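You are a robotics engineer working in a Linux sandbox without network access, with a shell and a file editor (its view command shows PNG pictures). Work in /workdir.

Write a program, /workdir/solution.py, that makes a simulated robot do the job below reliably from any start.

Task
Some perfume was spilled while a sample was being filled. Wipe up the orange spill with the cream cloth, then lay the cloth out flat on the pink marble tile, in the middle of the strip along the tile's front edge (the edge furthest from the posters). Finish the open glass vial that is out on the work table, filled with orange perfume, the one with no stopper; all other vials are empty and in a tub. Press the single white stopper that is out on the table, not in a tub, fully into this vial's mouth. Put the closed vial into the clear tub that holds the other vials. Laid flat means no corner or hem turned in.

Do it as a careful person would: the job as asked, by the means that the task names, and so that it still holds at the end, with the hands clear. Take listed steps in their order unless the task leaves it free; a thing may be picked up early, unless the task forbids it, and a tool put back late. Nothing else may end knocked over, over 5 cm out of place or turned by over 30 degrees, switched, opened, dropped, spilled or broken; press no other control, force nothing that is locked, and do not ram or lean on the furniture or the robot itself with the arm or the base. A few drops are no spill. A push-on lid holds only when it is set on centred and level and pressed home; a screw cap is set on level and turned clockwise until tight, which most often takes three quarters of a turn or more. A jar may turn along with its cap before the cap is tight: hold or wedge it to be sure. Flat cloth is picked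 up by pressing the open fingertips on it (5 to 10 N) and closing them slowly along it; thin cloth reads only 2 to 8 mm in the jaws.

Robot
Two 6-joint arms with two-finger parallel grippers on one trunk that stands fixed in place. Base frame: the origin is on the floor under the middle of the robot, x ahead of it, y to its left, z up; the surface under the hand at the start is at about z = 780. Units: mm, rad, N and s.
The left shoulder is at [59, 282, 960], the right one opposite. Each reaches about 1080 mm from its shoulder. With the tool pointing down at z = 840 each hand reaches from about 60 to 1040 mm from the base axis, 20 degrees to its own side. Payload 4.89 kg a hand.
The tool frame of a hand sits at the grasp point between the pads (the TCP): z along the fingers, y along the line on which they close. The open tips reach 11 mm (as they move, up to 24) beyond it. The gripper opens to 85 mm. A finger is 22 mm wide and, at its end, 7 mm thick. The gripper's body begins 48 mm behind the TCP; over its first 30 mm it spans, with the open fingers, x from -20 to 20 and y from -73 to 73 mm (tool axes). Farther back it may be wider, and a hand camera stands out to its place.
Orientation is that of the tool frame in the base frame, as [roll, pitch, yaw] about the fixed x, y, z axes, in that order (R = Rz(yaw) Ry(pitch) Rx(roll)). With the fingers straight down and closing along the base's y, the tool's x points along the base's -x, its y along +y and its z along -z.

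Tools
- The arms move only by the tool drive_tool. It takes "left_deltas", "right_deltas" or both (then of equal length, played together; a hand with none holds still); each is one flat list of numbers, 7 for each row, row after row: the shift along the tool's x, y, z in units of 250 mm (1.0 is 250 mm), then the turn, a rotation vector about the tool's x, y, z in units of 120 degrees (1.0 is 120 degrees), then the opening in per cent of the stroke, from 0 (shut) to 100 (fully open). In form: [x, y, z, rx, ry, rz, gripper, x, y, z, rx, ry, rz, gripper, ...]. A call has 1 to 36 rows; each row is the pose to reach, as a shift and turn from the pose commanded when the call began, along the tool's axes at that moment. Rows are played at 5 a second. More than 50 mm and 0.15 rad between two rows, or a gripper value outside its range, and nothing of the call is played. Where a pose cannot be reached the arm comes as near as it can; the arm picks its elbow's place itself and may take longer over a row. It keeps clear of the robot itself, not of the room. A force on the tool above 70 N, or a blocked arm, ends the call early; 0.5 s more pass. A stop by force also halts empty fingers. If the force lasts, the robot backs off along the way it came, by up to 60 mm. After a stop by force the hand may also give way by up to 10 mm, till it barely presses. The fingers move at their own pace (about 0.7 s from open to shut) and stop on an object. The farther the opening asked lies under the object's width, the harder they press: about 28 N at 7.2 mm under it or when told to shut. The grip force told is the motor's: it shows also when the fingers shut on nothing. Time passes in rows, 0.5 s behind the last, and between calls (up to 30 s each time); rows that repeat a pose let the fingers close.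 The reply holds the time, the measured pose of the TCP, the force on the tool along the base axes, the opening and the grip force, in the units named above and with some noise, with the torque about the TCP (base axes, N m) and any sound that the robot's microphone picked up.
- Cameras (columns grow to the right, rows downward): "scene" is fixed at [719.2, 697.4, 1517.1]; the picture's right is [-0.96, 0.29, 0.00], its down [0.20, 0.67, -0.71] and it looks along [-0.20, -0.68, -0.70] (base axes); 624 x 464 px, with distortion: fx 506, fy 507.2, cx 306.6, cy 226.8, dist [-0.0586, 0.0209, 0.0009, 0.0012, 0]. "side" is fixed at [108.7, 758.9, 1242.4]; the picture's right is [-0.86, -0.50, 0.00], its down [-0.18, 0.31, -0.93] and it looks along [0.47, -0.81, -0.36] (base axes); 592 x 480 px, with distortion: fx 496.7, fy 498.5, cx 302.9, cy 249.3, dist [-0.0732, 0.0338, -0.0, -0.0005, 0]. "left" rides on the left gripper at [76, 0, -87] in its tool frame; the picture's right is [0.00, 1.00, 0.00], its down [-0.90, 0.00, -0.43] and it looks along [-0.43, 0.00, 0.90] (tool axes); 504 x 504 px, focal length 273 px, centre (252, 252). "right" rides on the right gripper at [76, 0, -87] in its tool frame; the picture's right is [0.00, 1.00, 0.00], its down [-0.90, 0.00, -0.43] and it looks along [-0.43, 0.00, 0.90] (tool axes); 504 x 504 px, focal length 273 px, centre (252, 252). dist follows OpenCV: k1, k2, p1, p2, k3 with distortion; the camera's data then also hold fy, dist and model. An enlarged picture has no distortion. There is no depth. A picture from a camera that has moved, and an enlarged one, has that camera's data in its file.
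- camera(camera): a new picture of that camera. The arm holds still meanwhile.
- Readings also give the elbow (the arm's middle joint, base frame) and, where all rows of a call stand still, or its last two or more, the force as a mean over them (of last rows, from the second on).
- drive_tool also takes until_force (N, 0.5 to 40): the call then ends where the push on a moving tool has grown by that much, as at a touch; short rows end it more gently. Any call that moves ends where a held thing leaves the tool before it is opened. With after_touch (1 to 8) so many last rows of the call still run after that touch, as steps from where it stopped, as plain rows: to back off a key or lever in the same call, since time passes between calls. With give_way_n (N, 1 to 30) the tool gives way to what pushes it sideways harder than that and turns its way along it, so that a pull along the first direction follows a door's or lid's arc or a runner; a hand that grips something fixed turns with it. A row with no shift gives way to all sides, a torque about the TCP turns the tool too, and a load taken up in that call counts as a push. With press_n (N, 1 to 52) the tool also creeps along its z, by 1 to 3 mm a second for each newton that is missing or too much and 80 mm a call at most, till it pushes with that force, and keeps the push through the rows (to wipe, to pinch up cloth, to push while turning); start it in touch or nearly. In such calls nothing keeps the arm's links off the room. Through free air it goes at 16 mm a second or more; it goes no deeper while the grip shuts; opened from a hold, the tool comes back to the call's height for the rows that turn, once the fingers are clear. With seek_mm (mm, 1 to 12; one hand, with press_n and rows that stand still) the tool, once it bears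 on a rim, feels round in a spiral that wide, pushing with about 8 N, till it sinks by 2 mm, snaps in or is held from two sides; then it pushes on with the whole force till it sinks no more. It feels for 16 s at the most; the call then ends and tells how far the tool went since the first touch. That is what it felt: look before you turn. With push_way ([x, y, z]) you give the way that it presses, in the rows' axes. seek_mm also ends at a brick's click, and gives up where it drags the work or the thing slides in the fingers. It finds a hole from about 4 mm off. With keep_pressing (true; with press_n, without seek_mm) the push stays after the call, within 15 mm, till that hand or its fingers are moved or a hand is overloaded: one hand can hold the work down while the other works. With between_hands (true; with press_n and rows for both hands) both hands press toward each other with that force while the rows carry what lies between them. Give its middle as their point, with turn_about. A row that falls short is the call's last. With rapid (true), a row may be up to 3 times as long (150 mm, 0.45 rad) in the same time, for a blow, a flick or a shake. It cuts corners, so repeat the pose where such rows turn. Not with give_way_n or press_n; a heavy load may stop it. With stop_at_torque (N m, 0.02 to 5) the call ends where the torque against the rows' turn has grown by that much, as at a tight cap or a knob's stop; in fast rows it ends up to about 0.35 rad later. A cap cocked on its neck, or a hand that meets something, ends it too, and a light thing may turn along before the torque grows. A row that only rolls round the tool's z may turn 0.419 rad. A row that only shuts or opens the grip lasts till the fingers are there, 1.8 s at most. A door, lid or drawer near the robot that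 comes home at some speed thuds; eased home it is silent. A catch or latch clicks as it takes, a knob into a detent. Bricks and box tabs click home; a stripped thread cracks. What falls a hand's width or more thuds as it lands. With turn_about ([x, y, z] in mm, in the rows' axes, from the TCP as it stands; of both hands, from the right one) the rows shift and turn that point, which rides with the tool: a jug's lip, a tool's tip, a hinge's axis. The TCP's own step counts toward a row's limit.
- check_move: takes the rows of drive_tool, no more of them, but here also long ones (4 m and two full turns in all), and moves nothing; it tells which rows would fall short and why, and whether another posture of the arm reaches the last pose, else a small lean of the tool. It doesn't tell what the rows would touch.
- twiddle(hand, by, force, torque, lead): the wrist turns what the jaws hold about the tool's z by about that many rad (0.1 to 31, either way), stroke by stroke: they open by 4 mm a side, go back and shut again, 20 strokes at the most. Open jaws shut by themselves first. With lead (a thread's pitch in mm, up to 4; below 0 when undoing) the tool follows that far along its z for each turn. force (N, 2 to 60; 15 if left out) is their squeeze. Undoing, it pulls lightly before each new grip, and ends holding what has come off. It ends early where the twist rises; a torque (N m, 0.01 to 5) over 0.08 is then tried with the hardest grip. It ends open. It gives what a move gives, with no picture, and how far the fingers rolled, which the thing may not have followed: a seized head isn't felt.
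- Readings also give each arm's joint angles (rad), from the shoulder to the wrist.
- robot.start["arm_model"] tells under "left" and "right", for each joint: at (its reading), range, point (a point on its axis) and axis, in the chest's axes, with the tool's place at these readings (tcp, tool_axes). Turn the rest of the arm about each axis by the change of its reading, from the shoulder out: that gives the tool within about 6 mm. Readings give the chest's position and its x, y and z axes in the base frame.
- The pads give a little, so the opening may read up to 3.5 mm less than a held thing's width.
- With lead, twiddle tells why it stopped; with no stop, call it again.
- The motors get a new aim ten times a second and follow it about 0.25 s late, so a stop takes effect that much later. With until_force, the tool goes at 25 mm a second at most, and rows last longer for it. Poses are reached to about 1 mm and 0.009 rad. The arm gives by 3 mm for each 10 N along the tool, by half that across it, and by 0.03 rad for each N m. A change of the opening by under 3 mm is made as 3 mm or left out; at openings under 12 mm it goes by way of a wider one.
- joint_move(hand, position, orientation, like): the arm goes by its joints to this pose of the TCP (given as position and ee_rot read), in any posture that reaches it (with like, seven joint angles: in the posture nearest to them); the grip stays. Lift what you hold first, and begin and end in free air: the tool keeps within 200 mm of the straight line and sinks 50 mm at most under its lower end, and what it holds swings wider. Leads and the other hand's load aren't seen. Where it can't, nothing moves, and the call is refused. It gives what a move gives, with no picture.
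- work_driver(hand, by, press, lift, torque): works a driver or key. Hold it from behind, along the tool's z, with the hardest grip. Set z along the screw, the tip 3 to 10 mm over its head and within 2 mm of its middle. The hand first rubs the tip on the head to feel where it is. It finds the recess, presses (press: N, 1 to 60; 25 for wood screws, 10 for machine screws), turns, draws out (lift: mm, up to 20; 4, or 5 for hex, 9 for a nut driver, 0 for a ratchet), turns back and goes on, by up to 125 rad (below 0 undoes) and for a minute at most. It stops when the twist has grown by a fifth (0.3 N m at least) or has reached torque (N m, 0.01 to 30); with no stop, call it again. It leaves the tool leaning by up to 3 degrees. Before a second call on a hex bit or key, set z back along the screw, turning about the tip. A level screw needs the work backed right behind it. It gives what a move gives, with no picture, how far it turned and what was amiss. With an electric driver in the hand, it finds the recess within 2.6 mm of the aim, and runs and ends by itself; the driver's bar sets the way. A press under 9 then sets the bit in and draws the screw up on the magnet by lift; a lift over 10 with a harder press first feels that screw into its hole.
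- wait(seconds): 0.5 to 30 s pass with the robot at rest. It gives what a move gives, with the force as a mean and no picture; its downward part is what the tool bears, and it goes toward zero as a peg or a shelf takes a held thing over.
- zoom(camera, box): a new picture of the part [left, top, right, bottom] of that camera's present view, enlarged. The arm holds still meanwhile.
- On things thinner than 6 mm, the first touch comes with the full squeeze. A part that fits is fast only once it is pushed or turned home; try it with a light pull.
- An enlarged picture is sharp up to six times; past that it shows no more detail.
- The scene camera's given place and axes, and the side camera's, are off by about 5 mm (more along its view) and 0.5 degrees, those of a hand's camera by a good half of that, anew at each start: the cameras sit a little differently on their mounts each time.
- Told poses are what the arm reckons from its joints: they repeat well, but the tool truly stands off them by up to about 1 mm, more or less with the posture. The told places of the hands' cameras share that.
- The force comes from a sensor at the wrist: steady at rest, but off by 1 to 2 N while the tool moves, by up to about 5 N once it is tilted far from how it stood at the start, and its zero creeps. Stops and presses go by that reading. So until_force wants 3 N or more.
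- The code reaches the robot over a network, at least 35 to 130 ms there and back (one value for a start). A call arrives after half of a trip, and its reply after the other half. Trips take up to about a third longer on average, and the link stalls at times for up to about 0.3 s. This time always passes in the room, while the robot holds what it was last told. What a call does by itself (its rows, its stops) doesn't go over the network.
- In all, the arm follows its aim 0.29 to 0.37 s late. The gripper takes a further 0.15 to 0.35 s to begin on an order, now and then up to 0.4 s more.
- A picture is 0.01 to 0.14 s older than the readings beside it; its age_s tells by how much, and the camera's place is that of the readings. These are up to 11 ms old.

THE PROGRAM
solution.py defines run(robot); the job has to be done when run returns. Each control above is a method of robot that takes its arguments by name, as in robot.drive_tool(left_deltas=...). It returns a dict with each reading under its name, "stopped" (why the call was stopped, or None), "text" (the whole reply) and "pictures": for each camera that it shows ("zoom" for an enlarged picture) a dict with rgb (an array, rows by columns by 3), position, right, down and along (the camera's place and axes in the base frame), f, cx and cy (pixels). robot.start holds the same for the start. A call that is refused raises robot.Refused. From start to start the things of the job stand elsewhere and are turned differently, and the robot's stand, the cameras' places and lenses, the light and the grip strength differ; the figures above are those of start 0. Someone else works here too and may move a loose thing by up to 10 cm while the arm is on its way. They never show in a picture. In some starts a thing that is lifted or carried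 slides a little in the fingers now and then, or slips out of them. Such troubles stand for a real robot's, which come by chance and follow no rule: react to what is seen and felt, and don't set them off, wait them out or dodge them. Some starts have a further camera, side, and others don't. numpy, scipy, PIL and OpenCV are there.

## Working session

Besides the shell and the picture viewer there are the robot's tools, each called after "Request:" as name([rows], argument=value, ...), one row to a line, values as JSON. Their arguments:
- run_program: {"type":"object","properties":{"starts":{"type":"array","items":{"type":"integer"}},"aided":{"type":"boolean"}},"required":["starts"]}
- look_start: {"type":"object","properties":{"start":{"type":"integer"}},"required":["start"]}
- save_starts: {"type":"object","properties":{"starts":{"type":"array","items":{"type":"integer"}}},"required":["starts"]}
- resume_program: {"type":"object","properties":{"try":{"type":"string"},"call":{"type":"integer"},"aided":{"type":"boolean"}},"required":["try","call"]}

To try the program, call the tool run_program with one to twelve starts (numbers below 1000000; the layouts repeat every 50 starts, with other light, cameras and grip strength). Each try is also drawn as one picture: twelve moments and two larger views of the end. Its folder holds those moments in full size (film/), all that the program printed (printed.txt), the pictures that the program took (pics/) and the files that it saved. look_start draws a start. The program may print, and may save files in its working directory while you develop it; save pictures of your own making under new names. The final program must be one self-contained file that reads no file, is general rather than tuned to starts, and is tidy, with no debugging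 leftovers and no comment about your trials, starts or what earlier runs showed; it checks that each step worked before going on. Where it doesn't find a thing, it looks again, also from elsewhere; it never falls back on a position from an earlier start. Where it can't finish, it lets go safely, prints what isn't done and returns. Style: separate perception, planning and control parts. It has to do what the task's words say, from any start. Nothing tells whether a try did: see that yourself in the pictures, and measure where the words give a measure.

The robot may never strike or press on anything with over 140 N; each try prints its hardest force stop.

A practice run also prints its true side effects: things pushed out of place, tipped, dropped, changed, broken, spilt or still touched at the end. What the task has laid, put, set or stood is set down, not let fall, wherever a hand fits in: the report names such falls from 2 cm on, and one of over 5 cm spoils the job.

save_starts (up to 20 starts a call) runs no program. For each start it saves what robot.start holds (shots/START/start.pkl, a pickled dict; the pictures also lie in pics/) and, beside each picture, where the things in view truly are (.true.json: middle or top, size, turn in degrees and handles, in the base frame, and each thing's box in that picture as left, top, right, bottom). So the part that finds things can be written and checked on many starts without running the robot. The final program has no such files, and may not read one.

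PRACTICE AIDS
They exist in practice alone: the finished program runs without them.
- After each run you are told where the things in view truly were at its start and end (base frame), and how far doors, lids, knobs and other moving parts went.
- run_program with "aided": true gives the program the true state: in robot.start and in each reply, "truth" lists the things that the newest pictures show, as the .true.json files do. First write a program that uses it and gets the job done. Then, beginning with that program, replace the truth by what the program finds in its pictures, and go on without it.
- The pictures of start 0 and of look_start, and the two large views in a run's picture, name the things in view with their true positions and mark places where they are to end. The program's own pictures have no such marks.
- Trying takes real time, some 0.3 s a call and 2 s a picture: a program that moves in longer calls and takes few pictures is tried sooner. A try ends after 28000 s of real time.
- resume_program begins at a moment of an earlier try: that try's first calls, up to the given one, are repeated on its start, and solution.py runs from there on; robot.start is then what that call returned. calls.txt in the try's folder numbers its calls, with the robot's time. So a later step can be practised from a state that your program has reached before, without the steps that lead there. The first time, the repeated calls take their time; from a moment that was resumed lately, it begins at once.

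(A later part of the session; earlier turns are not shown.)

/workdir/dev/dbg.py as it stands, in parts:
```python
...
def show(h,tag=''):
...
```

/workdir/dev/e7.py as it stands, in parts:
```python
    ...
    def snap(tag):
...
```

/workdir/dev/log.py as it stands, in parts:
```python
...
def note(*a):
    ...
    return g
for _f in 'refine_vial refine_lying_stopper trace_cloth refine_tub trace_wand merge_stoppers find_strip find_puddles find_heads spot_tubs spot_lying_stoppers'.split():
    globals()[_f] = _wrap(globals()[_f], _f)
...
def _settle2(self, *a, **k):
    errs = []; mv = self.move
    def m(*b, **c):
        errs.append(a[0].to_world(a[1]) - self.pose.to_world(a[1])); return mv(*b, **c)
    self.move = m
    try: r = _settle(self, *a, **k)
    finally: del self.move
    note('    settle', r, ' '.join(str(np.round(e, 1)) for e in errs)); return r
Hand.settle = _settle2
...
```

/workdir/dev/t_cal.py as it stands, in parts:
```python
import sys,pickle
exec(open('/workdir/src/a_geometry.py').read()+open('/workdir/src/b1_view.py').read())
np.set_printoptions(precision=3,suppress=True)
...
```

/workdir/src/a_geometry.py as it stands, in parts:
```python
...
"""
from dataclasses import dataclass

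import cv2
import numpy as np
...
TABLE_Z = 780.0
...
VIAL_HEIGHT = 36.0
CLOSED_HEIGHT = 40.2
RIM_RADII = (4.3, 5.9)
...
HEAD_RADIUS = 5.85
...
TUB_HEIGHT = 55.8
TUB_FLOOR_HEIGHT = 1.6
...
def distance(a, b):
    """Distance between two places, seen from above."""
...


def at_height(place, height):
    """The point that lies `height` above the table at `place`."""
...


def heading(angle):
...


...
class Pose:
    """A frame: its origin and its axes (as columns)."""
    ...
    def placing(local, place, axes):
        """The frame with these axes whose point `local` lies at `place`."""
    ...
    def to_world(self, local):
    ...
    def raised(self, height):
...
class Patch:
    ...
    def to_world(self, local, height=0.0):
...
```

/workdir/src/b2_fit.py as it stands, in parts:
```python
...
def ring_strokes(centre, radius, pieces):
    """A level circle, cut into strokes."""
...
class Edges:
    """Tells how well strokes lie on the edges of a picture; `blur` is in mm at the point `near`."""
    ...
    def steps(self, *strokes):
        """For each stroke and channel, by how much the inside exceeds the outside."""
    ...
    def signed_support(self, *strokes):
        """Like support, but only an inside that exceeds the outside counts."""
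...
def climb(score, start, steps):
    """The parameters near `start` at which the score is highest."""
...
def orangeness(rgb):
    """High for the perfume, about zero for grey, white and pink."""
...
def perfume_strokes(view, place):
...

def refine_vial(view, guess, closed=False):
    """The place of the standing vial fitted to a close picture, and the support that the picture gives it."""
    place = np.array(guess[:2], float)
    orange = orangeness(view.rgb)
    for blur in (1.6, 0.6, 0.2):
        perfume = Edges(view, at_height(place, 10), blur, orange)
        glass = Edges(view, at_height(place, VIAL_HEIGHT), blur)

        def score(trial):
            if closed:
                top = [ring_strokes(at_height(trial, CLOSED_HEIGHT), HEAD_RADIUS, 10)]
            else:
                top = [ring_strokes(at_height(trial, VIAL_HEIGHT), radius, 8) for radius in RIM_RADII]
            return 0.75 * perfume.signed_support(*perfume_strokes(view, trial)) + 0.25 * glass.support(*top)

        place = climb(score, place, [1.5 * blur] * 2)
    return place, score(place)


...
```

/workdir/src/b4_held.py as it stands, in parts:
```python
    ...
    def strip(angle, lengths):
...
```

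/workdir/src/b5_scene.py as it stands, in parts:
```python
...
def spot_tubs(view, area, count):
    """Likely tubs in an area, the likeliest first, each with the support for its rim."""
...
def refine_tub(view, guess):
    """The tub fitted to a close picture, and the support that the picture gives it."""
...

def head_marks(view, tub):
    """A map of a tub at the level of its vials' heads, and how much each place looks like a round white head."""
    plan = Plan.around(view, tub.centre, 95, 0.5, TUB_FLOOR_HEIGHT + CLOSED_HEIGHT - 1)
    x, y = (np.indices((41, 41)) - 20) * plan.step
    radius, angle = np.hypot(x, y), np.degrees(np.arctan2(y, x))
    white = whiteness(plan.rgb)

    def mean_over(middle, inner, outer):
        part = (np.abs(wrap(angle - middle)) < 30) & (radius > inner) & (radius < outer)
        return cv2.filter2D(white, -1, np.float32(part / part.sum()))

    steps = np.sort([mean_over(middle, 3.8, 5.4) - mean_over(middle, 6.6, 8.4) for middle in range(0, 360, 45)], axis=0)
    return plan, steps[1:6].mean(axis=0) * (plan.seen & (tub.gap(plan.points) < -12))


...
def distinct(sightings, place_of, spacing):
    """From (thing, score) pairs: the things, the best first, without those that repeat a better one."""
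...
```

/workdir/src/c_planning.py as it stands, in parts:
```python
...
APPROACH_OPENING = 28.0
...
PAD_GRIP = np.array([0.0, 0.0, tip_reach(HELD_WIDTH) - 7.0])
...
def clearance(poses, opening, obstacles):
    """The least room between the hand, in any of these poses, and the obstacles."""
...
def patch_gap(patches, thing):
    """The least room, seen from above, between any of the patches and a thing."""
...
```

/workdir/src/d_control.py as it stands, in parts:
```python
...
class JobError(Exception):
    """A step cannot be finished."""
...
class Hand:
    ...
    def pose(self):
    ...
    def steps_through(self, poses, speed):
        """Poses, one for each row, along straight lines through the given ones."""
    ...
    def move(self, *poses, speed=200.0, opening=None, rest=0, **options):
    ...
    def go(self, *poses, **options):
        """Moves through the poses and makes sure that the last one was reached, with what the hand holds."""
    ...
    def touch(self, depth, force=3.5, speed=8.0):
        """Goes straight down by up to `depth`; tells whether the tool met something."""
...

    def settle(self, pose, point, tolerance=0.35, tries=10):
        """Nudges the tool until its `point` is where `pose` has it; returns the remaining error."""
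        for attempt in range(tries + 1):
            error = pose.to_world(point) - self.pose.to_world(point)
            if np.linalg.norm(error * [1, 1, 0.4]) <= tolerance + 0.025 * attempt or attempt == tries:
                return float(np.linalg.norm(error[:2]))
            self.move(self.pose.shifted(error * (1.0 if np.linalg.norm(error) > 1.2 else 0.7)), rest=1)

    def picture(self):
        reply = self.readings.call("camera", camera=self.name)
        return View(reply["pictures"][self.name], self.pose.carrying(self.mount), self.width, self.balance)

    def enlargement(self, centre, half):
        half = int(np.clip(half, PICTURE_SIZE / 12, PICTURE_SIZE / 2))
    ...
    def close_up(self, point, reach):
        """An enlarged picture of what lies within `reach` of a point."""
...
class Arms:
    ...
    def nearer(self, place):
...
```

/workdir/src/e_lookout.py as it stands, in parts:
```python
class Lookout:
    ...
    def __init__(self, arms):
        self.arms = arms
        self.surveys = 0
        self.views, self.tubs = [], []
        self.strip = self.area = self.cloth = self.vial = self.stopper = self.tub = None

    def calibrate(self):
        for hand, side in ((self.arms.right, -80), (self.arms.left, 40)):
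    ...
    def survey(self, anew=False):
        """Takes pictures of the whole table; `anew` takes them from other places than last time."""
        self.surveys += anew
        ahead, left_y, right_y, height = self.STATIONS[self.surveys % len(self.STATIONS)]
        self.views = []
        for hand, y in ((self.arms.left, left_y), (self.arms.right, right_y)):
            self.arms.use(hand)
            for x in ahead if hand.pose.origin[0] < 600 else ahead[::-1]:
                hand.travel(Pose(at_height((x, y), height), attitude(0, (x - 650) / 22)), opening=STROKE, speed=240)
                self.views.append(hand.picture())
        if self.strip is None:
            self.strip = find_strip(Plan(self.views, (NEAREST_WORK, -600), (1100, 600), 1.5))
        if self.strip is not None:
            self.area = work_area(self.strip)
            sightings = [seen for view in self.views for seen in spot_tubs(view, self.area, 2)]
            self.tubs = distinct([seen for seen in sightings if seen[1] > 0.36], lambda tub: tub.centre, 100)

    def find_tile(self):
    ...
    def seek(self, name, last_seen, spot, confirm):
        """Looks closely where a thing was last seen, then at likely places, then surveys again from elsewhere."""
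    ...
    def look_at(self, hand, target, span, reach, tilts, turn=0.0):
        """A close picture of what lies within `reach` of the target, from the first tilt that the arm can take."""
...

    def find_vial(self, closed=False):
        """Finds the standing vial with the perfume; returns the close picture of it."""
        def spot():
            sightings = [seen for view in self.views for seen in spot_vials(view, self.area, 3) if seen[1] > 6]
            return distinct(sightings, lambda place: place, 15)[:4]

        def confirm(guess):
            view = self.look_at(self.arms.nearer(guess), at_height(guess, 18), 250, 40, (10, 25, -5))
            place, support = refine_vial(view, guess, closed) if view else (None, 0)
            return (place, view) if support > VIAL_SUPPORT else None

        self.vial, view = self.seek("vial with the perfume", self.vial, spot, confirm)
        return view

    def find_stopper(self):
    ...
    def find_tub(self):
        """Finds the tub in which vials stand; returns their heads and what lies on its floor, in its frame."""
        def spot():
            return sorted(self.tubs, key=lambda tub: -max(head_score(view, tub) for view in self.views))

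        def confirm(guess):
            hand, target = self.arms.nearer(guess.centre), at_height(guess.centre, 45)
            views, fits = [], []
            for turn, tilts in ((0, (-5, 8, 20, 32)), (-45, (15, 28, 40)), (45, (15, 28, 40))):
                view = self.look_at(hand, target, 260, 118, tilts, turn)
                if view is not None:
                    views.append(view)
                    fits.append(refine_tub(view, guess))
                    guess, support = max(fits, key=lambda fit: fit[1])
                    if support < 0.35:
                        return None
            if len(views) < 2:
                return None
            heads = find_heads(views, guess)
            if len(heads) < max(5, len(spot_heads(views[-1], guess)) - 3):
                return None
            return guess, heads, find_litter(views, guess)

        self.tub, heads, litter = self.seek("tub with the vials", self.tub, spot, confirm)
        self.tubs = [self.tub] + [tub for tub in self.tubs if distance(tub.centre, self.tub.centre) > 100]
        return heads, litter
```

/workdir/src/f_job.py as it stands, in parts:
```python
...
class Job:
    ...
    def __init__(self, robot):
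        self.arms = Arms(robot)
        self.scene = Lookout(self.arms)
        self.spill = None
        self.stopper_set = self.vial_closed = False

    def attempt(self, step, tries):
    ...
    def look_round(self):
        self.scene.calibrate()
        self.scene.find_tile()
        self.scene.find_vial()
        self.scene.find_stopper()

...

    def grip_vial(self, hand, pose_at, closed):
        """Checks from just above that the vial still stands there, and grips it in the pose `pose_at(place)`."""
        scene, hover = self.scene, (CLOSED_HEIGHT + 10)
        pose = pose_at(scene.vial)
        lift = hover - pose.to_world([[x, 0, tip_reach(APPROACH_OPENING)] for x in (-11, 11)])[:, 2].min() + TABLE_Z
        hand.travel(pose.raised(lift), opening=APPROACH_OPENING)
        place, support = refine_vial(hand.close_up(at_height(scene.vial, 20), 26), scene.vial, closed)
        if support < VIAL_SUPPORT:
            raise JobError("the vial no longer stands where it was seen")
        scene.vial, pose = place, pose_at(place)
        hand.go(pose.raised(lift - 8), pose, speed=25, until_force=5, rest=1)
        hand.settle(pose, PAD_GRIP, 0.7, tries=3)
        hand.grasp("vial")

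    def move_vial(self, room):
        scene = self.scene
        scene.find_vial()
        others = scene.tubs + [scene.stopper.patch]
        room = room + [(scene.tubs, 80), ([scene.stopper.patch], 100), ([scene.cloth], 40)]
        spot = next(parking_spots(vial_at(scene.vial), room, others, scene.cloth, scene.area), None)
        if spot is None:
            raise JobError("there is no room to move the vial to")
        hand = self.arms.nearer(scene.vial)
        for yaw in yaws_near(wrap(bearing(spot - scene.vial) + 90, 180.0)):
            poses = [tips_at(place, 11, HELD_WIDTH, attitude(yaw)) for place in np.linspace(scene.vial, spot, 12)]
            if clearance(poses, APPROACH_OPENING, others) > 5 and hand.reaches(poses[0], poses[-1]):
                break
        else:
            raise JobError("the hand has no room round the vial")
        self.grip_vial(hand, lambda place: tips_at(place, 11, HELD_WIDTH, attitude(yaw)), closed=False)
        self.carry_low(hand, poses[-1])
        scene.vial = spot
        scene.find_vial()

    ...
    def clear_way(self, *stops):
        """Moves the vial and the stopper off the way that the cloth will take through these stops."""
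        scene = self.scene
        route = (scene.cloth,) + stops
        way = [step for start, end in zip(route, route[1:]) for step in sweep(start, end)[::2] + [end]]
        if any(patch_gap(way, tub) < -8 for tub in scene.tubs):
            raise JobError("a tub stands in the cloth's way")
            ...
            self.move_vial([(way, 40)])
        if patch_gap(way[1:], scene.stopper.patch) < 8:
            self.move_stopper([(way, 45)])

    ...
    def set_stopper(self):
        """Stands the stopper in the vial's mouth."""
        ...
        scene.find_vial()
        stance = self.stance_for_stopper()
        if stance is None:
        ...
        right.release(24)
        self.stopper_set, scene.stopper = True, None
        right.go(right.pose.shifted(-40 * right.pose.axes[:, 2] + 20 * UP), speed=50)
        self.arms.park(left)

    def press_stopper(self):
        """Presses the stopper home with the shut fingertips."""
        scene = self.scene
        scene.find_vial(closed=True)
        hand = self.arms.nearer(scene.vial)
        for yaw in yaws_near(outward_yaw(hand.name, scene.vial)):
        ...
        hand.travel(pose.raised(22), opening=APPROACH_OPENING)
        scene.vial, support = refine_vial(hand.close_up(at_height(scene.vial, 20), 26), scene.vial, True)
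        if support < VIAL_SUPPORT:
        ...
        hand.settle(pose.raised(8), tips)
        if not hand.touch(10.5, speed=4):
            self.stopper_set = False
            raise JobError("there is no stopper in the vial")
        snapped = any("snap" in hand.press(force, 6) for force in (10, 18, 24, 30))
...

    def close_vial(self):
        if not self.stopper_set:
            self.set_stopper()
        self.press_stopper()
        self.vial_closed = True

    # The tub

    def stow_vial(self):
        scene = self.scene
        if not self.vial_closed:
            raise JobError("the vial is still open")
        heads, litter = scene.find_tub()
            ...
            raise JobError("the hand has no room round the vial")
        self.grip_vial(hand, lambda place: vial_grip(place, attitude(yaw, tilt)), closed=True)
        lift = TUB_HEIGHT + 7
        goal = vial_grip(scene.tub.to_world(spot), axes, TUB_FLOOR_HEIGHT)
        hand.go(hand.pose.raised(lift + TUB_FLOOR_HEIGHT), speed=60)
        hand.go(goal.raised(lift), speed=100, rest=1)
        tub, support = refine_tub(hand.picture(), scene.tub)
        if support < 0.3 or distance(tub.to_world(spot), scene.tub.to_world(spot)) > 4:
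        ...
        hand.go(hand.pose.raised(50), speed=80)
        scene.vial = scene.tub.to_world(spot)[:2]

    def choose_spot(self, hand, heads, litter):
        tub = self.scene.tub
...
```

```bash
cd /workdir; cat > dev/sub.py <<'E'
def sub(f,a,b,n=1):
    f='/workdir/src/'+f if not f.startswith('/') else f
    s=open(f).read(); assert a in s,(f,a); open(f,'w').write(s.replace(a,b) if n==0 else s.replace(a,b,n))
def between(f,a,b,new):
    f='/workdir/src/'+f
    s=open(f).read(); i=s.index(a); j=s.index(b,i) if b else len(s); open(f,'w').write(s[:i]+new+s[j:])
E
python3 - <<'E'
exec(open('dev/sub.py').read())
between('b2_fit.py','def refine_vial',None,'''def rim_strokes(place):
    return [ring_strokes(at_height(place, VIAL_HEIGHT), radius, 8) for radius in RIM_RADII]


def refine_vial(view, guess):
    """The place of the standing vial, open or closed, fitted to a close picture, and the support for it."""
    place = np.array(guess[:2], float)
    orange = orangeness(view.rgb)
    for blur in (1.6, 0.6, 0.2):
        perfume = Edges(view, at_height(place, 10), blur, orange)
        glass = Edges(view, at_height(place, VIAL_HEIGHT), blur)

        def score(trial):
            top = max(glass.support(*rim_strokes(trial)),
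                      glass.support(ring_strokes(at_height(trial, CLOSED_HEIGHT), HEAD_RADIUS, 10)))
            return 0.75 * perfume.signed_support(*perfume_strokes(view, trial)) + 0.25 * top

        place = climb(score, place, [1.5 * blur] * 2)
    return place, score(place)


def is_open(view, place):
    """Whether a close picture from above shows the bare rim of the vial at this place."""
    return Edges(view, at_height(place, VIAL_HEIGHT), 0.2).support(*rim_strokes(place)) > 0.47


''')
sub('b5_scene.py','def head_marks(','''def find_tubs(views, area):
    """The tubs whose rims these views show."""
    sightings = [(tub, support, view) for view in views for tub, support in spot_tubs(view, area, 2) if support > 0.28]
    tubs = []
    for guess in distinct([sighting[:2] for sighting in sightings], lambda tub: tub.centre, 100):
        same = [sighting for sighting in sightings if distance(sighting[0].centre, guess.centre) < 15]
        tub, support = max((refine_tub(view, tub) for tub, _, view in same), key=lambda fit: fit[1])
        if support + max(sighting[1] for sighting in same) > 0.93:
            tubs.append(tub)
    return tubs


def head_marks(''')
sub('e_lookout.py','''            sightings = [seen for view in self.views for seen in spot_tubs(view, self.area, 2)]
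            self.tubs = distinct([seen for seen in sightings if seen[1] > 0.36], lambda tub: tub.centre, 100)
''','''            self.note_tubs(find_tubs(self.views, self.area))

    def note_tubs(self, seen):
        self.tubs = seen + [tub for tub in self.tubs if all(distance(tub.centre, new.centre) > 115 for new in seen)]
''')
sub('e_lookout.py','''        self.tubs = [self.tub] + [tub for tub in self.tubs if distance(tub.centre, self.tub.centre) > 100]
''','''        self.note_tubs([self.tub])
''')
sub('e_lookout.py','''    def find_vial(self, closed=False):
        """Finds the standing vial with the perfume; returns the close picture of it."""''','''    def find_vial(self):
        """Finds the standing vial with the perfume, and sees whether it is open."""''')
sub('e_lookout.py','''refine_vial(view, guess, closed) if view else (None, 0)
            return (place, view) if''','''refine_vial(view, guess) if view else (None, 0)
            return (place, is_open(view, place)) if''')
sub('e_lookout.py','''        self.vial, view = self.seek("vial with the perfume", self.vial, spot, confirm)
        return view
''','''        self.vial, self.vial_open = self.seek("vial with the perfume", self.vial, spot, confirm)
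''')
sub('e_lookout.py','''self.stopper = self.tub = None
''','''self.stopper = self.tub = None
        self.vial_open = True
''')
between('d_control.py','    def settle(','    def picture(','''    def settle(self, pose, point, tolerance=0.35, tries=10):
        """Nudges the tool until its `point` is where `pose` has it.

        The joints move in small steps, so each nudge leans the tool a little differently to meet other steps.
        """
        target = pose.to_world(point)
        for attempt in range(tries):
            if np.linalg.norm((target - self.pose.to_world(point)) * [1, 1, 0.4]) <= tolerance + 0.025 * attempt:
                return
            lean = Rotation.from_rotvec(0.3 * min(attempt, 1) * heading(137 * attempt), degrees=True).as_matrix()
            self.move(Pose.placing(point, target, lean @ pose.axes), rest=1)

''')
f='f_job.py'
sub(f,'        self.stopper_set = self.vial_closed = False\n','        self.vial_closed = False\n')
sub(f,'def grip_vial(self, hand, pose_at, closed):','def grip_vial(self, hand, pose_at):')
sub(f,'scene.vial, closed)','scene.vial)')
sub(f,', closed=False)',')'); sub(f,'(yaw, tilt)), closed=True)','(yaw, tilt)))')
sub(f,'''        scene.find_vial(closed=True)
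        hand = self.arms.nearer(scene.vial)''','''        hand = self.arms.nearer(scene.vial)''')
sub(f,'scene.find_vial(closed=True)','scene.find_vial()')
sub(f,'scene.vial, True)','scene.vial)')
sub(f,'''        if patch_gap(way[1:], scene.stopper.patch) < 8:''','''        if scene.vial_open and patch_gap(way[1:], scene.stopper.patch) < 8:''')
sub(f,'''        scene.find_vial()
        stance =''','''        stance =''')
sub(f,'''        self.stopper_set, scene.stopper = True, None
''','')
sub(f,'''        if not hand.touch(10.5, speed=4):
            self.stopper_set = False
''','''        if not hand.touch(10.5, speed=4) or hand.pose.to_world(tips)[2] < TABLE_Z + VIAL_HEIGHT + 2:
''')
between(f,'    def close_vial','    # The tub','''    def close_vial(self):
        scene = self.scene
        scene.find_vial()
        if scene.vial_open:
            self.set_stopper()
            scene.find_vial()
        if scene.vial_open:
            raise JobError("the stopper did not stay in the vial")
        self.press_stopper()
        self.vial_closed = True

''')
sub(f,'''        hand.go(hand.pose.raised(lift + TUB_FLOOR_HEIGHT), speed=60)
        hand.go(goal.raised(lift), speed=100, rest=1)
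''','''        hand.close_up(hand.pose.to_world(PAD_GRIP + [0, 0, 15]), 28)
        hand.go(hand.pose.raised(12), speed=30)
        level = hand.steps_through([goal.raised(12)], 50)
        hand.go(*takewhile(lambda pose: clearance([pose], APPROACH_OPENING, scene.tubs) > 15, level), hand.pose, speed=50) if 0 else None
        low = [hand.pose, *takewhile(lambda pose: clearance([pose], APPROACH_OPENING, scene.tubs) > 15, level)]
        hand.go(low[-1], speed=60)
        hand.close_up(hand.pose.to_world(PAD_GRIP + [0, 0, 15]), 28)
        hand.go(low[-1].raised(lift - 12 + TUB_FLOOR_HEIGHT), speed=60)
        hand.go(goal.raised(lift), speed=60, rest=1)
        hand.close_up(hand.pose.to_world(PAD_GRIP + [0, 0, 15]), 28)
''')
sub(f,'''        hand.go(*takewhile(lambda pose: clearance([pose], APPROACH_OPENING, scene.tubs) > 15, level), hand.pose, speed=50) if 0 else None
''','')
sub(f,'lift = TUB_HEIGHT + 7','lift = TUB_HEIGHT + 10')
sub(f,'''        scene.vial = scene.tub.to_world(spot)[:2]
''','''        scene.vial = scene.tub.to_world(spot)[:2]
        scene.look_at(hand, at_height(scene.vial, 30), 250, 60, (-5, 8, 20, 32))
''')
sub('a_geometry.py','from dataclasses import dataclass\n','from dataclasses import dataclass\nfrom itertools import takewhile\n')
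sub('/workdir/dev/log.py',"note('    settle', r, ' '.join(str(np.round(e, 1)) for e in errs)); return r","note('    settle', len(errs), a[0].to_world(a[1]) - self.pose.to_world(a[1]))")
sub('/workdir/dev/log.py',"find_heads spot_tubs spot_lying_stoppers","find_heads find_tubs is_open")
E
bash dev/make.sh dev/log.py
```

```text
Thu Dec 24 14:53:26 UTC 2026
```

Request:
run_program(starts=[3,5,4,7,8,10,11,12,13,14,15,16])

```text
start 3: the program ran to its end; ended at 261 s after 174 calls; force stops 0; side effects: none; picture: runs/016_start3/film.png
truly, at the start (base frame, mm): cleaning cloth middle [804.0, -35.0, 784.0], its own corners [[751.0, 41.0, 785.0], [723.0, -76.0, 783.0], [856.0, -110.0, 784.0], [883.0, 4.0, 786.0]], 98% lying open; pink tile front edge top [680.0, -50.0, 780.0], turned -90.0 degrees; glass vial middle [774.0, 175.0, 798.0], turned -140.0 degrees; vial tub top [911.0, 110.0, 782.0], turned -88.0 degrees; vial stopper middle [560.0, -149.0, 783.0], turned 54.0 degrees; vial stopper middle [848.0, 121.0, 804.0], turned -172.0 degrees; vial stopper middle [862.0, 145.0, 804.0], turned 114.0 degrees; glass vial middle [862.0, 145.0, 800.0], turned 114.0 degrees; vial stopper middle [889.0, 144.0, 804.0], turned 40.0 degrees; vial stopper middle [869.0, 101.0, 804.0], turned 77.0 degrees; vial stopper middle [850.0, 73.0, 804.0], turned 151.0 degrees; glass vial middle [889.0, 144.0, 800.0], turned 40.0 degrees; vial stopper middle [908.0, 146.0, 804.0], turned -34.0 degrees; glass vial middle [869.0, 101.0, 800.0], turned 77.0 degrees; glass vial middle [850.0, 73.0, 800.0], turned 151.0 degrees; vial stopper middle [898.0, 115.0, 804.0], turned 3.0 degrees
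truly, at the end (base frame, mm): cleaning cloth middle [677.0, -51.0, 782.0], its own corners [[605.0, 12.0, 785.0], [609.0, -111.0, 783.0], [746.0, -111.0, 785.0], [742.0, 9.0, 787.0]], 100% lying open; pink tile front edge top [680.0, -50.0, 780.0], turned -90.0 degrees; glass vial middle [877.0, 74.0, 800.0], turned 138.0 degrees; vial tub top [911.0, 110.0, 782.0], turned -88.0 degrees

start 5: the program ran to its end; ended at 261 s after 167 calls; force stops 0; side effects: none; picture: runs/016_start5/film.png
truly, at the start (base frame, mm): cleaning cloth middle [804.0, -35.0, 784.0], its own corners [[751.0, 41.0, 785.0], [723.0, -76.0, 783.0], [856.0, -110.0, 784.0], [883.0, 4.0, 786.0]], 98% lying open; pink tile front edge top [680.0, -50.0, 780.0], turned -90.0 degrees; glass vial middle [514.0, 165.0, 798.0], turned -4.0 degrees; vial tub top [755.0, 142.0, 782.0], turned 114.0 degrees; vial stopper middle [686.0, 145.0, 804.0], turned 121.0 degrees; vial stopper middle [560.0, -149.0, 783.0], turned 54.0 degrees; vial stopper middle [715.0, 152.0, 804.0], turned -128.0 degrees; vial stopper middle [712.0, 132.0, 804.0], turned -165.0 degrees; glass vial middle [686.0, 145.0, 800.0], turned 121.0 degrees; vial stopper middle [794.0, -271.0, 794.0], turned -130.0 degrees; vial stopper middle [794.0, -266.0, 789.0], turned -145.0 degrees; vial stopper middle [747.0, 181.0, 804.0], turned 131.0 degrees; vial stopper middle [703.0, 107.0, 804.0], turned 158.0 degrees; vial stopper middle [732.0, 143.0, 804.0], turned -17.0 degrees; vial stopper middle [795.0, -264.0, 785.0], turned -127.0 degrees; vial stopper middle [795.0, -275.0, 788.0], turned -4.0 degrees
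truly, at the end (base frame, mm): cleaning cloth middle [677.0, -52.0, 783.0], its own corners [[606.0, 11.0, 785.0], [609.0, -112.0, 783.0], [746.0, -112.0, 784.0], [743.0, 8.0, 787.0]], 100% lying open; pink tile front edge top [680.0, -50.0, 780.0], turned -90.0 degrees; glass vial middle [795.0, 145.0, 800.0], turned -64.0 degrees; vial tub top [755.0, 142.0, 782.0], turned 114.0 degrees

start 4: the program ran to its end; ended at 291 s after 195 calls; force stops 0; side effects: none; picture: runs/016_start4/film.png
truly, at the start (base frame, mm): cleaning cloth middle [754.0, 65.0, 784.0], its own corners [[701.0, 141.0, 785.0], [673.0, 24.0, 783.0], [806.0, -10.0, 784.0], [833.0, 104.0, 786.0]], 98% lying open; pink tile front edge top [630.0, 50.0, 780.0], turned -90.0 degrees; glass vial middle [332.0, 69.0, 798.0], turned -36.0 degrees; vial tub top [754.0, 270.0, 782.0], turned -110.0 degrees; vial stopper middle [510.0, -49.0, 783.0], turned 54.0 degrees; vial stopper middle [684.0, 259.0, 804.0], turned 129.0 degrees; vial stopper middle [744.0, -171.0, 794.0], turned -130.0 degrees; vial stopper middle [744.0, -166.0, 789.0], turned -145.0 degrees; vial stopper middle [745.0, -164.0, 785.0], turned -127.0 degrees; vial stopper middle [699.0, 304.0, 804.0], turned 166.0 degrees; vial stopper middle [745.0, -175.0, 788.0], turned -4.0 degrees; vial stopper middle [712.0, 278.0, 804.0], turned 55.0 degrees; vial stopper middle [756.0, -206.0, 788.0], turned -111.0 degrees; vial stopper middle [765.0, -189.0, 798.0], turned -152.0 degrees; vial stopper middle [750.0, -162.0, 788.0], turned -173.0 degrees; vial stopper middle [755.0, -181.0, 787.0], turned -123.0 degrees
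truly, at the end (base frame, mm): cleaning cloth middle [629.0, 49.0, 782.0], its own corners [[558.0, 112.0, 785.0], [561.0, -10.0, 783.0], [698.0, -12.0, 784.0], [695.0, 109.0, 787.0]], 100% lying open; pink tile front edge top [630.0, 50.0, 780.0], turned -90.0 degrees; glass vial middle [710.0, 249.0, 800.0], turned 74.0 degrees; vial tub top [754.0, 270.0, 782.0], turned -110.0 degrees

start 7: the program ran to its end; ended at 250 s after 166 calls; force stops 0; side effects: none; picture: runs/016_start7/film.png
truly, at the start (base frame, mm): cleaning cloth middle [804.0, 65.0, 784.0], its own corners [[751.0, 141.0, 785.0], [723.0, 24.0, 783.0], [856.0, -10.0, 784.0], [883.0, 104.0, 786.0]], 98% lying open; pink tile front edge top [680.0, 50.0, 780.0], turned -90.0 degrees; glass vial middle [585.0, 214.0, 798.0], turned -67.0 degrees; vial tub top [806.0, 278.0, 782.0], turned -82.0 degrees; vial stopper middle [754.0, 308.0, 804.0], turned 120.0 degrees; vial stopper middle [742.0, 283.0, 804.0], turned -166.0 degrees; vial stopper middle [781.0, 310.0, 804.0], turned 46.0 degrees; vial stopper middle [765.0, 265.0, 804.0], turned 83.0 degrees; vial stopper middle [799.0, 314.0, 804.0], turned -28.0 degrees; glass vial middle [754.0, 308.0, 800.0], turned 120.0 degrees; vial stopper middle [792.0, 282.0, 804.0], turned 9.0 degrees; glass vial middle [742.0, 283.0, 800.0], turned -166.0 degrees; vial stopper middle [749.0, 235.0, 804.0], turned 157.0 degrees; glass vial middle [781.0, 310.0, 800.0], turned 46.0 degrees; vial stopper middle [823.0, 316.0, 804.0], turned -176.0 degrees; vial stopper middle [815.0, 286.0, 804.0], turned -139.0 degrees
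truly, at the end (base frame, mm): cleaning cloth middle [678.0, 50.0, 782.0], its own corners [[607.0, 112.0, 785.0], [610.0, -10.0, 783.0], [748.0, -11.0, 784.0], [744.0, 109.0, 787.0]], 100% lying open; pink tile front edge top [680.0, 50.0, 780.0], turned -90.0 degrees; glass vial middle [777.0, 239.0, 800.0], turned -145.0 degrees; vial tub top [806.0, 278.0, 782.0], turned -82.0 degrees

start 8: the program ran to its end; ended at 265 s after 173 calls; force stops 0; side effects: none; picture: runs/016_start8/film.png
truly, at the start (base frame, mm): cleaning cloth middle [804.0, 65.0, 784.0], its own corners [[751.0, 141.0, 785.0], [723.0, 24.0, 783.0], [856.0, -10.0, 784.0], [883.0, 104.0, 786.0]], 98% lying open; pink tile front edge top [680.0, 50.0, 780.0], turned -90.0 degrees; glass vial middle [450.0, 329.0, 798.0], turned 54.0 degrees; vial tub top [716.0, 262.0, 782.0], turned -106.0 degrees; vial stopper middle [647.0, 246.0, 804.0], turned 133.0 degrees; vial stopper middle [659.0, 292.0, 804.0], turned 170.0 degrees; vial stopper middle [674.0, 267.0, 804.0], turned 59.0 degrees; vial stopper middle [680.0, 310.0, 804.0], turned 96.0 degrees; vial stopper middle [706.0, 301.0, 804.0], turned 22.0 degrees; vial stopper middle [705.0, 271.0, 804.0], turned -15.0 degrees; vial stopper middle [697.0, 227.0, 804.0], turned -89.0 degrees; glass vial middle [674.0, 267.0, 800.0], turned 59.0 degrees; glass vial middle [680.0, 310.0, 800.0], turned 96.0 degrees; vial stopper middle [713.0, 246.0, 804.0], turned -126.0 degrees; vial stopper middle [725.0, 297.0, 804.0], turned -52.0 degrees; vial stopper middle [727.0, 265.0, 804.0], turned -163.0 degrees
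truly, at the end (base frame, mm): cleaning cloth middle [678.0, 50.0, 783.0], its own corners [[607.0, 113.0, 785.0], [609.0, -9.0, 783.0], [746.0, -10.0, 784.0], [745.0, 109.0, 787.0]], 100% lying open; pink tile front edge top [680.0, 50.0, 780.0], turned -90.0 degrees; glass vial middle [672.0, 238.0, 800.0], turned 121.0 degrees; vial tub top [716.0, 262.0, 782.0], turned -106.0 degrees

start 10: the program ran to its end; ended at 299 s after 199 calls; force stops 0; side effects: none; picture: runs/016_start10/film.png
truly, at the start (base frame, mm): cleaning cloth middle [754.0, -35.0, 784.0], its own corners [[701.0, 41.0, 785.0], [673.0, -76.0, 783.0], [806.0, -110.0, 784.0], [833.0, 4.0, 786.0]], 98% lying open; pink tile front edge top [630.0, -50.0, 780.0], turned -90.0 degrees; glass vial middle [579.0, -65.0, 798.0], turned -115.0 degrees; vial tub top [677.0, 169.0, 782.0], turned -19.0 degrees; vial stopper middle [510.0, -149.0, 783.0], turned 54.0 degrees; vial stopper middle [744.0, -270.0, 794.0], turned -130.0 degrees; vial stopper middle [744.0, -266.0, 789.0], turned -145.0 degrees; vial stopper middle [745.0, -264.0, 785.0], turned -127.0 degrees; vial stopper middle [745.0, -275.0, 788.0], turned -4.0 degrees; vial stopper middle [756.0, -306.0, 788.0], turned -111.0 degrees; vial stopper middle [765.0, -289.0, 798.0], turned -152.0 degrees; vial stopper middle [755.0, -281.0, 787.0], turned -123.0 degrees; vial stopper middle [750.0, -262.0, 788.0], turned -173.0 degrees; vial stopper middle [768.0, -312.0, 789.0], turned -92.0 degrees; vial stopper middle [753.0, -300.0, 785.0], turned -36.0 degrees; vial stopper middle [755.0, -254.0, 794.0], turned -103.0 degrees
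truly, at the end (base frame, mm): cleaning cloth middle [628.0, -50.0, 782.0], its own corners [[556.0, 12.0, 785.0], [560.0, -111.0, 783.0], [697.0, -110.0, 784.0], [693.0, 10.0, 787.0]], 100% lying open; pink tile front edge top [630.0, -50.0, 780.0], turned -90.0 degrees; glass vial middle [697.0, 123.0, 800.0], turned -97.0 degrees; vial tub top [677.0, 169.0, 782.0], turned -19.0 degrees

start 11: the program ran to its end; ended at 267 s after 175 calls; force stops 0; side effects: none; picture: runs/016_start11/film.png
truly, at the start (base frame, mm): cleaning cloth middle [854.0, -35.0, 784.0], its own corners [[801.0, 41.0, 785.0], [773.0, -76.0, 783.0], [906.0, -110.0, 784.0], [933.0, 4.0, 786.0]], 98% lying open; pink tile front edge top [730.0, -50.0, 780.0], turned -90.0 degrees; glass vial middle [659.0, 225.0, 798.0], turned -21.0 degrees; vial tub top [785.0, 180.0, 782.0], turned 80.0 degrees; vial stopper middle [610.0, -149.0, 783.0], turned 54.0 degrees; vial stopper middle [722.0, 180.0, 804.0], turned 124.0 degrees; vial stopper middle [729.0, 221.0, 804.0], turned 87.0 degrees; vial stopper middle [737.0, 152.0, 804.0], turned -125.0 degrees; vial stopper middle [744.0, 196.0, 804.0], turned 161.0 degrees; glass vial middle [722.0, 180.0, 800.0], turned 124.0 degrees; vial stopper middle [752.0, 178.0, 804.0], turned -88.0 degrees; vial stopper middle [757.0, 210.0, 804.0], turned -162.0 degrees; glass vial middle [729.0, 221.0, 800.0], turned 87.0 degrees; vial stopper middle [758.0, 149.0, 804.0], turned -14.0 degrees; glass vial middle [737.0, 152.0, 800.0], turned -125.0 degrees; vial stopper middle [766.0, 193.0, 804.0], turned -51.0 degrees
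truly, at the end (base frame, mm): cleaning cloth middle [727.0, -51.0, 782.0], its own corners [[656.0, 12.0, 785.0], [659.0, -111.0, 783.0], [796.0, -112.0, 784.0], [794.0, 8.0, 787.0]], 100% lying open; pink tile front edge top [730.0, -50.0, 780.0], turned -90.0 degrees; glass vial middle [825.0, 209.0, 800.0], turned 64.0 degrees; vial tub top [785.0, 180.0, 782.0], turned 80.0 degrees

start 12: the program ran to its end; ended at 273 s after 174 calls; force stops 0; side effects: none; picture: runs/016_start12/film.png
truly, at the start (base frame, mm): cleaning cloth middle [754.0, 65.0, 784.0], its own corners [[701.0, 141.0, 785.0], [673.0, 24.0, 783.0], [806.0, -10.0, 784.0], [833.0, 104.0, 786.0]], 98% lying open; pink tile front edge top [630.0, 50.0, 780.0], turned -90.0 degrees; glass vial middle [575.0, 183.0, 798.0], turned -138.0 degrees; vial tub top [861.0, 264.0, 782.0], turned 116.0 degrees; vial stopper middle [510.0, -49.0, 783.0], turned 54.0 degrees; vial stopper middle [744.0, -171.0, 794.0], turned -130.0 degrees; vial stopper middle [745.0, -164.0, 785.0], turned -127.0 degrees; vial stopper middle [744.0, -166.0, 789.0], turned -145.0 degrees; vial stopper middle [750.0, -162.0, 788.0], turned -173.0 degrees; vial stopper middle [745.0, -175.0, 788.0], turned -4.0 degrees; vial stopper middle [763.0, -162.0, 788.0], turned -118.0 degrees; vial stopper middle [765.0, -189.0, 798.0], turned -152.0 degrees; vial stopper middle [755.0, -154.0, 794.0], turned -103.0 degrees; vial stopper middle [752.0, -170.0, 791.0], turned -58.0 degrees; vial stopper middle [756.0, -206.0, 788.0], turned -111.0 degrees; vial stopper middle [755.0, -181.0, 787.0], turned -123.0 degrees
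truly, at the end (base frame, mm): cleaning cloth middle [627.0, 47.0, 782.0], its own corners [[556.0, 110.0, 785.0], [559.0, -13.0, 782.0], [696.0, -12.0, 784.0], [693.0, 107.0, 787.0]], 100% lying open; pink tile front edge top [630.0, 50.0, 780.0], turned -90.0 degrees; glass vial middle [901.0, 268.0, 800.0], turned 163.0 degrees; vial tub top [861.0, 264.0, 782.0], turned 116.0 degrees

start 13: the program ran to its end; ended at 459 s after 273 calls; force stops 0; side effects: none; picture: runs/016_start13/film.png
truly, at the start (base frame, mm): cleaning cloth middle [804.0, 15.0, 784.0], its own corners [[751.0, 91.0, 785.0], [723.0, -26.0, 783.0], [856.0, -60.0, 784.0], [883.0, 54.0, 786.0]], 98% lying open; pink tile front edge top [680.0, 0.0, 780.0], turned -90.0 degrees; glass vial middle [599.0, -36.0, 798.0], turned -2.0 degrees; vial tub top [766.0, 232.0, 782.0], turned 82.0 degrees; vial stopper middle [709.0, 271.0, 804.0], turned 89.0 degrees; vial stopper middle [703.0, 230.0, 804.0], turned 126.0 degrees; vial stopper middle [725.0, 247.0, 804.0], turned 163.0 degrees; vial stopper middle [737.0, 261.0, 804.0], turned -160.0 degrees; vial stopper middle [733.0, 229.0, 804.0], turned -86.0 degrees; vial stopper middle [747.0, 245.0, 804.0], turned -49.0 degrees; vial stopper middle [719.0, 203.0, 804.0], turned -123.0 degrees; glass vial middle [709.0, 271.0, 800.0], turned 89.0 degrees; vial stopper middle [756.0, 227.0, 804.0], turned 25.0 degrees; vial stopper middle [766.0, 247.0, 804.0], turned 62.0 degrees; vial stopper middle [740.0, 200.0, 804.0], turned -12.0 degrees; glass vial middle [703.0, 230.0, 800.0], turned 126.0 degrees
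truly, at the end (base frame, mm): cleaning cloth middle [678.0, -1.0, 782.0], its own corners [[607.0, 62.0, 785.0], [609.0, -60.0, 783.0], [746.0, -62.0, 784.0], [744.0, 58.0, 787.0]], 100% lying open; pink tile front edge top [680.0, 0.0, 780.0], turned -90.0 degrees; glass vial middle [801.0, 211.0, 800.0], turned 94.0 degrees; vial tub top [766.0, 232.0, 782.0], turned 82.0 degrees

start 14: the program ran to its end; ended at 299 s after 187 calls; force stops 0; side effects: none; picture: runs/016_start14/film.png
truly, at the start (base frame, mm): cleaning cloth middle [854.0, -35.0, 784.0], its own corners [[801.0, 41.0, 785.0], [773.0, -76.0, 783.0], [906.0, -110.0, 784.0], [933.0, 4.0, 786.0]], 98% lying open; pink tile front edge top [730.0, -50.0, 780.0], turned -90.0 degrees; glass vial middle [755.0, 2.0, 798.0], turned 147.0 degrees; vial tub top [807.0, 139.0, 782.0], turned -88.0 degrees; vial stopper middle [744.0, 150.0, 804.0], turned -172.0 degrees; vial stopper middle [610.0, -149.0, 783.0], turned 54.0 degrees; vial stopper middle [746.0, 102.0, 804.0], turned 151.0 degrees; vial stopper middle [758.0, 174.0, 804.0], turned 114.0 degrees; vial stopper middle [765.0, 130.0, 804.0], turned 77.0 degrees; glass vial middle [744.0, 150.0, 800.0], turned -172.0 degrees; glass vial middle [746.0, 102.0, 800.0], turned 151.0 degrees; vial stopper middle [785.0, 173.0, 804.0], turned 40.0 degrees; vial stopper middle [844.0, -271.0, 794.0], turned -130.0 degrees; glass vial middle [765.0, 130.0, 800.0], turned 77.0 degrees; vial stopper middle [844.0, -266.0, 789.0], turned -145.0 degrees; vial stopper middle [856.0, -306.0, 788.0], turned -111.0 degrees
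truly, at the end (base frame, mm): cleaning cloth middle [727.0, -49.0, 782.0], its own corners [[657.0, 14.0, 785.0], [659.0, -109.0, 783.0], [796.0, -110.0, 784.0], [794.0, 10.0, 787.0]], 100% lying open; pink tile front edge top [730.0, -50.0, 780.0], turned -90.0 degrees; glass vial middle [773.0, 102.0, 800.0], turned 77.0 degrees; vial tub top [807.0, 139.0, 782.0], turned -88.0 degrees

start 15: the program ran to its end; ended at 310 s after 191 calls; force stops 0; side effects: none; picture: runs/016_start15/film.png
truly, at the start (base frame, mm): cleaning cloth middle [804.0, 15.0, 784.0], its own corners [[751.0, 91.0, 785.0], [723.0, -26.0, 783.0], [856.0, -60.0, 784.0], [883.0, 54.0, 786.0]], 98% lying open; pink tile front edge top [680.0, 0.0, 780.0], turned -90.0 degrees; glass vial middle [574.0, 20.0, 798.0], turned -126.0 degrees; vial tub top [758.0, 198.0, 782.0], turned 61.0 degrees; vial stopper middle [794.0, -221.0, 794.0], turned -130.0 degrees; vial stopper middle [794.0, -216.0, 789.0], turned -145.0 degrees; vial stopper middle [795.0, -225.0, 788.0], turned -4.0 degrees; vial stopper middle [806.0, -256.0, 788.0], turned -111.0 degrees; vial stopper middle [795.0, -214.0, 785.0], turned -127.0 degrees; vial stopper middle [815.0, -239.0, 798.0], turned -152.0 degrees; vial stopper middle [818.0, -262.0, 789.0], turned -92.0 degrees; vial stopper middle [805.0, -231.0, 787.0], turned -123.0 degrees; vial stopper middle [803.0, -250.0, 785.0], turned -36.0 degrees; vial stopper middle [815.0, -273.0, 785.0], turned -85.0 degrees; cotton bud middle [825.0, -229.0, 802.0], turned -138.0 degrees; vial stopper middle [560.0, -99.0, 783.0], turned 54.0 degrees
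truly, at the end (base frame, mm): cleaning cloth middle [678.0, 1.0, 783.0], its own corners [[607.0, 63.0, 785.0], [609.0, -59.0, 783.0], [746.0, -60.0, 784.0], [744.0, 60.0, 787.0]], 100% lying open; pink tile front edge top [680.0, 0.0, 780.0], turned -90.0 degrees; glass vial middle [784.0, 168.0, 800.0], turned -55.0 degrees; vial tub top [758.0, 198.0, 782.0], turned 61.0 degrees

start 16: the program ran to its end; ended at 267 s after 171 calls; force stops 0; side effects: none; picture: runs/016_start16/film.png
truly, at the start (base frame, mm): cleaning cloth middle [804.0, 15.0, 784.0], its own corners [[751.0, 91.0, 785.0], [723.0, -26.0, 783.0], [856.0, -60.0, 784.0], [883.0, 54.0, 786.0]], 98% lying open; pink tile front edge top [680.0, 0.0, 780.0], turned -90.0 degrees; glass vial middle [723.0, 256.0, 798.0], turned 13.0 degrees; vial tub top [878.0, 220.0, 782.0], turned 179.0 degrees; vial stopper middle [845.0, 283.0, 804.0], turned 58.0 degrees; vial stopper middle [840.0, 230.0, 804.0], turned -164.0 degrees; glass vial middle [845.0, 283.0, 800.0], turned 58.0 degrees; vial stopper middle [872.0, 262.0, 804.0], turned -16.0 degrees; vial stopper middle [560.0, -99.0, 783.0], turned 54.0 degrees; vial stopper middle [862.0, 218.0, 804.0], turned 159.0 degrees; vial stopper middle [852.0, 188.0, 804.0], turned -63.0 degrees; vial stopper middle [794.0, -221.0, 794.0], turned -130.0 degrees; vial stopper middle [893.0, 283.0, 804.0], turned 95.0 degrees; vial stopper middle [794.0, -216.0, 789.0], turned -145.0 degrees; vial stopper middle [795.0, -214.0, 785.0], turned -127.0 degrees; vial stopper middle [868.0, 199.0, 804.0], turned 48.0 degrees
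truly, at the end (base frame, mm): cleaning cloth middle [677.0, 2.0, 782.0], its own corners [[606.0, 64.0, 785.0], [609.0, -59.0, 783.0], [746.0, -59.0, 784.0], [743.0, 62.0, 787.0]], 100% lying open; pink tile front edge top [680.0, 0.0, 780.0], turned -90.0 degrees; glass vial middle [843.0, 256.0, 800.0], turned 17.0 degrees; vial tub top [878.0, 220.0, 782.0], turned 179.0 degrees
```

```bash
cd /workdir; cat > dev/sum.py <<'E'
import re,sys,glob
for d in sorted(sum([glob.glob(f'/workdir/runs/{a}_start*') for a in sys.argv[1:]],[]),key=lambda d:(d.split('_start')[0],int(d.split('_start')[1]))):
    L=open(d+'/log.txt').read()
    tail=L[L.rfind('> press_stopper'):]
    tz=[float(x) for x in re.findall(r'touch .*?\[\s*[-\d.]+\s+[-\d.]+\s+([-\d.]+)\s*\]',tail)]
    sn=re.search(r'heard: snap.*\n.*press (\d+)',tail)
    st=re.findall(r'settle (\d+)',L)
    room=re.findall(r'< choose_spot \(([-\d.]+).* (\d+)\)',L)
    heads=re.findall(r'find_heads \(\) -> \[(\d+)',L)
    other=[x for x in re.findall(r'heard: (.*?) (?:left|right) \[',L) if x!='snap']
    print(d.split('/')[-1],'snap',sn and sn[1],'touch',[round(z-804,1) for z in tz],'settle',','.join(st),'room',room,heads,other or '', 'mv' if '> move_vial' in L else '', 'ms' if '> move_stopper' in L else '','surveys',L.count('> survey'),'draws',L.count('> draw_cloth'))
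    for l in L.split('\n'):
        if '!!' in l or 'Traceback' in l or ('*' in l and 'touch' not in l and 'snap' not in l): print('     ',l.strip()[:170])
E
python3 dev/sum.py 016
```

```text
016_start3 snap 18 touch [40.7, 39.5, 27.9] settle 0,10,7,0,0,0 room [('4.06', '0')] ['18']    surveys 1 draws 2
016_start4 snap 18 touch [41.7, 40.5, 28.4] settle 0,5,2,1,7,0 room [('4.06', '0')] ['18']    surveys 1 draws 2
      132.1 !! grip_stopper the stopper no longer lies where it was seen
016_start5 snap 18 touch [41.4, 39.9, 28.5] settle 4,1,5,1,1,0 room [('3.62', '0')] ['18']    surveys 1 draws 2
016_start7 snap 18 touch [41.5, 40.1, 27.8] settle 10,0,1,0,0,0 room [('3.96', '0')] ['18']    surveys 1 draws 2
016_start8 snap 18 touch [41.6, 40.2, 27.8] settle 4,10,0,0,0,2 room [('4.06', '0')] ['18']    surveys 1 draws 2
016_start10 snap 18 touch [41.4, 40.1, 27.7] settle 0,7,4,5,1,5,0 room [('4.54', '0')] ['18']  mv  surveys 1 draws 2
016_start11 snap 18 touch [41.4, 40.1, 27.7] settle 4,1,7,0,8,0 room [('3.59', '0')] ['18']    surveys 1 draws 2
016_start12 snap 18 touch [41.1, 39.5, 28.1] settle 4,7,4,0,3,0 room [('3.92', '0')] ['18']    surveys 1 draws 2
016_start13 snap 18 touch [41.0, 39.9, 27.9] settle 1,7,7,1,0,0,0 room [('3.84', '0')] ['18']  mv  surveys 3 draws 6
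      147.4 !! draw_cloth the right hand was held up (out of reach)
      222.5 !! draw_cloth the right hand was held up (out of reach)
016_start14 snap 18 touch [41.4, 40.1, 28.1] settle 0,4,0,7,0,0,1 room [('4.15', '0')] ['18']  mv  surveys 1 draws 2
016_start15 snap 18 touch [41.1, 40.4, 28.1] settle 0,1,1,10,2,2,0 room [('3.65', '0')] ['18']  mv  surveys 1 draws 2
016_start16 snap 18 touch [41.3, 40.1, 27.9] settle 1,1,7,0,4,2 room [('4.41', '0')] ['18']    surveys 1 draws 2
```

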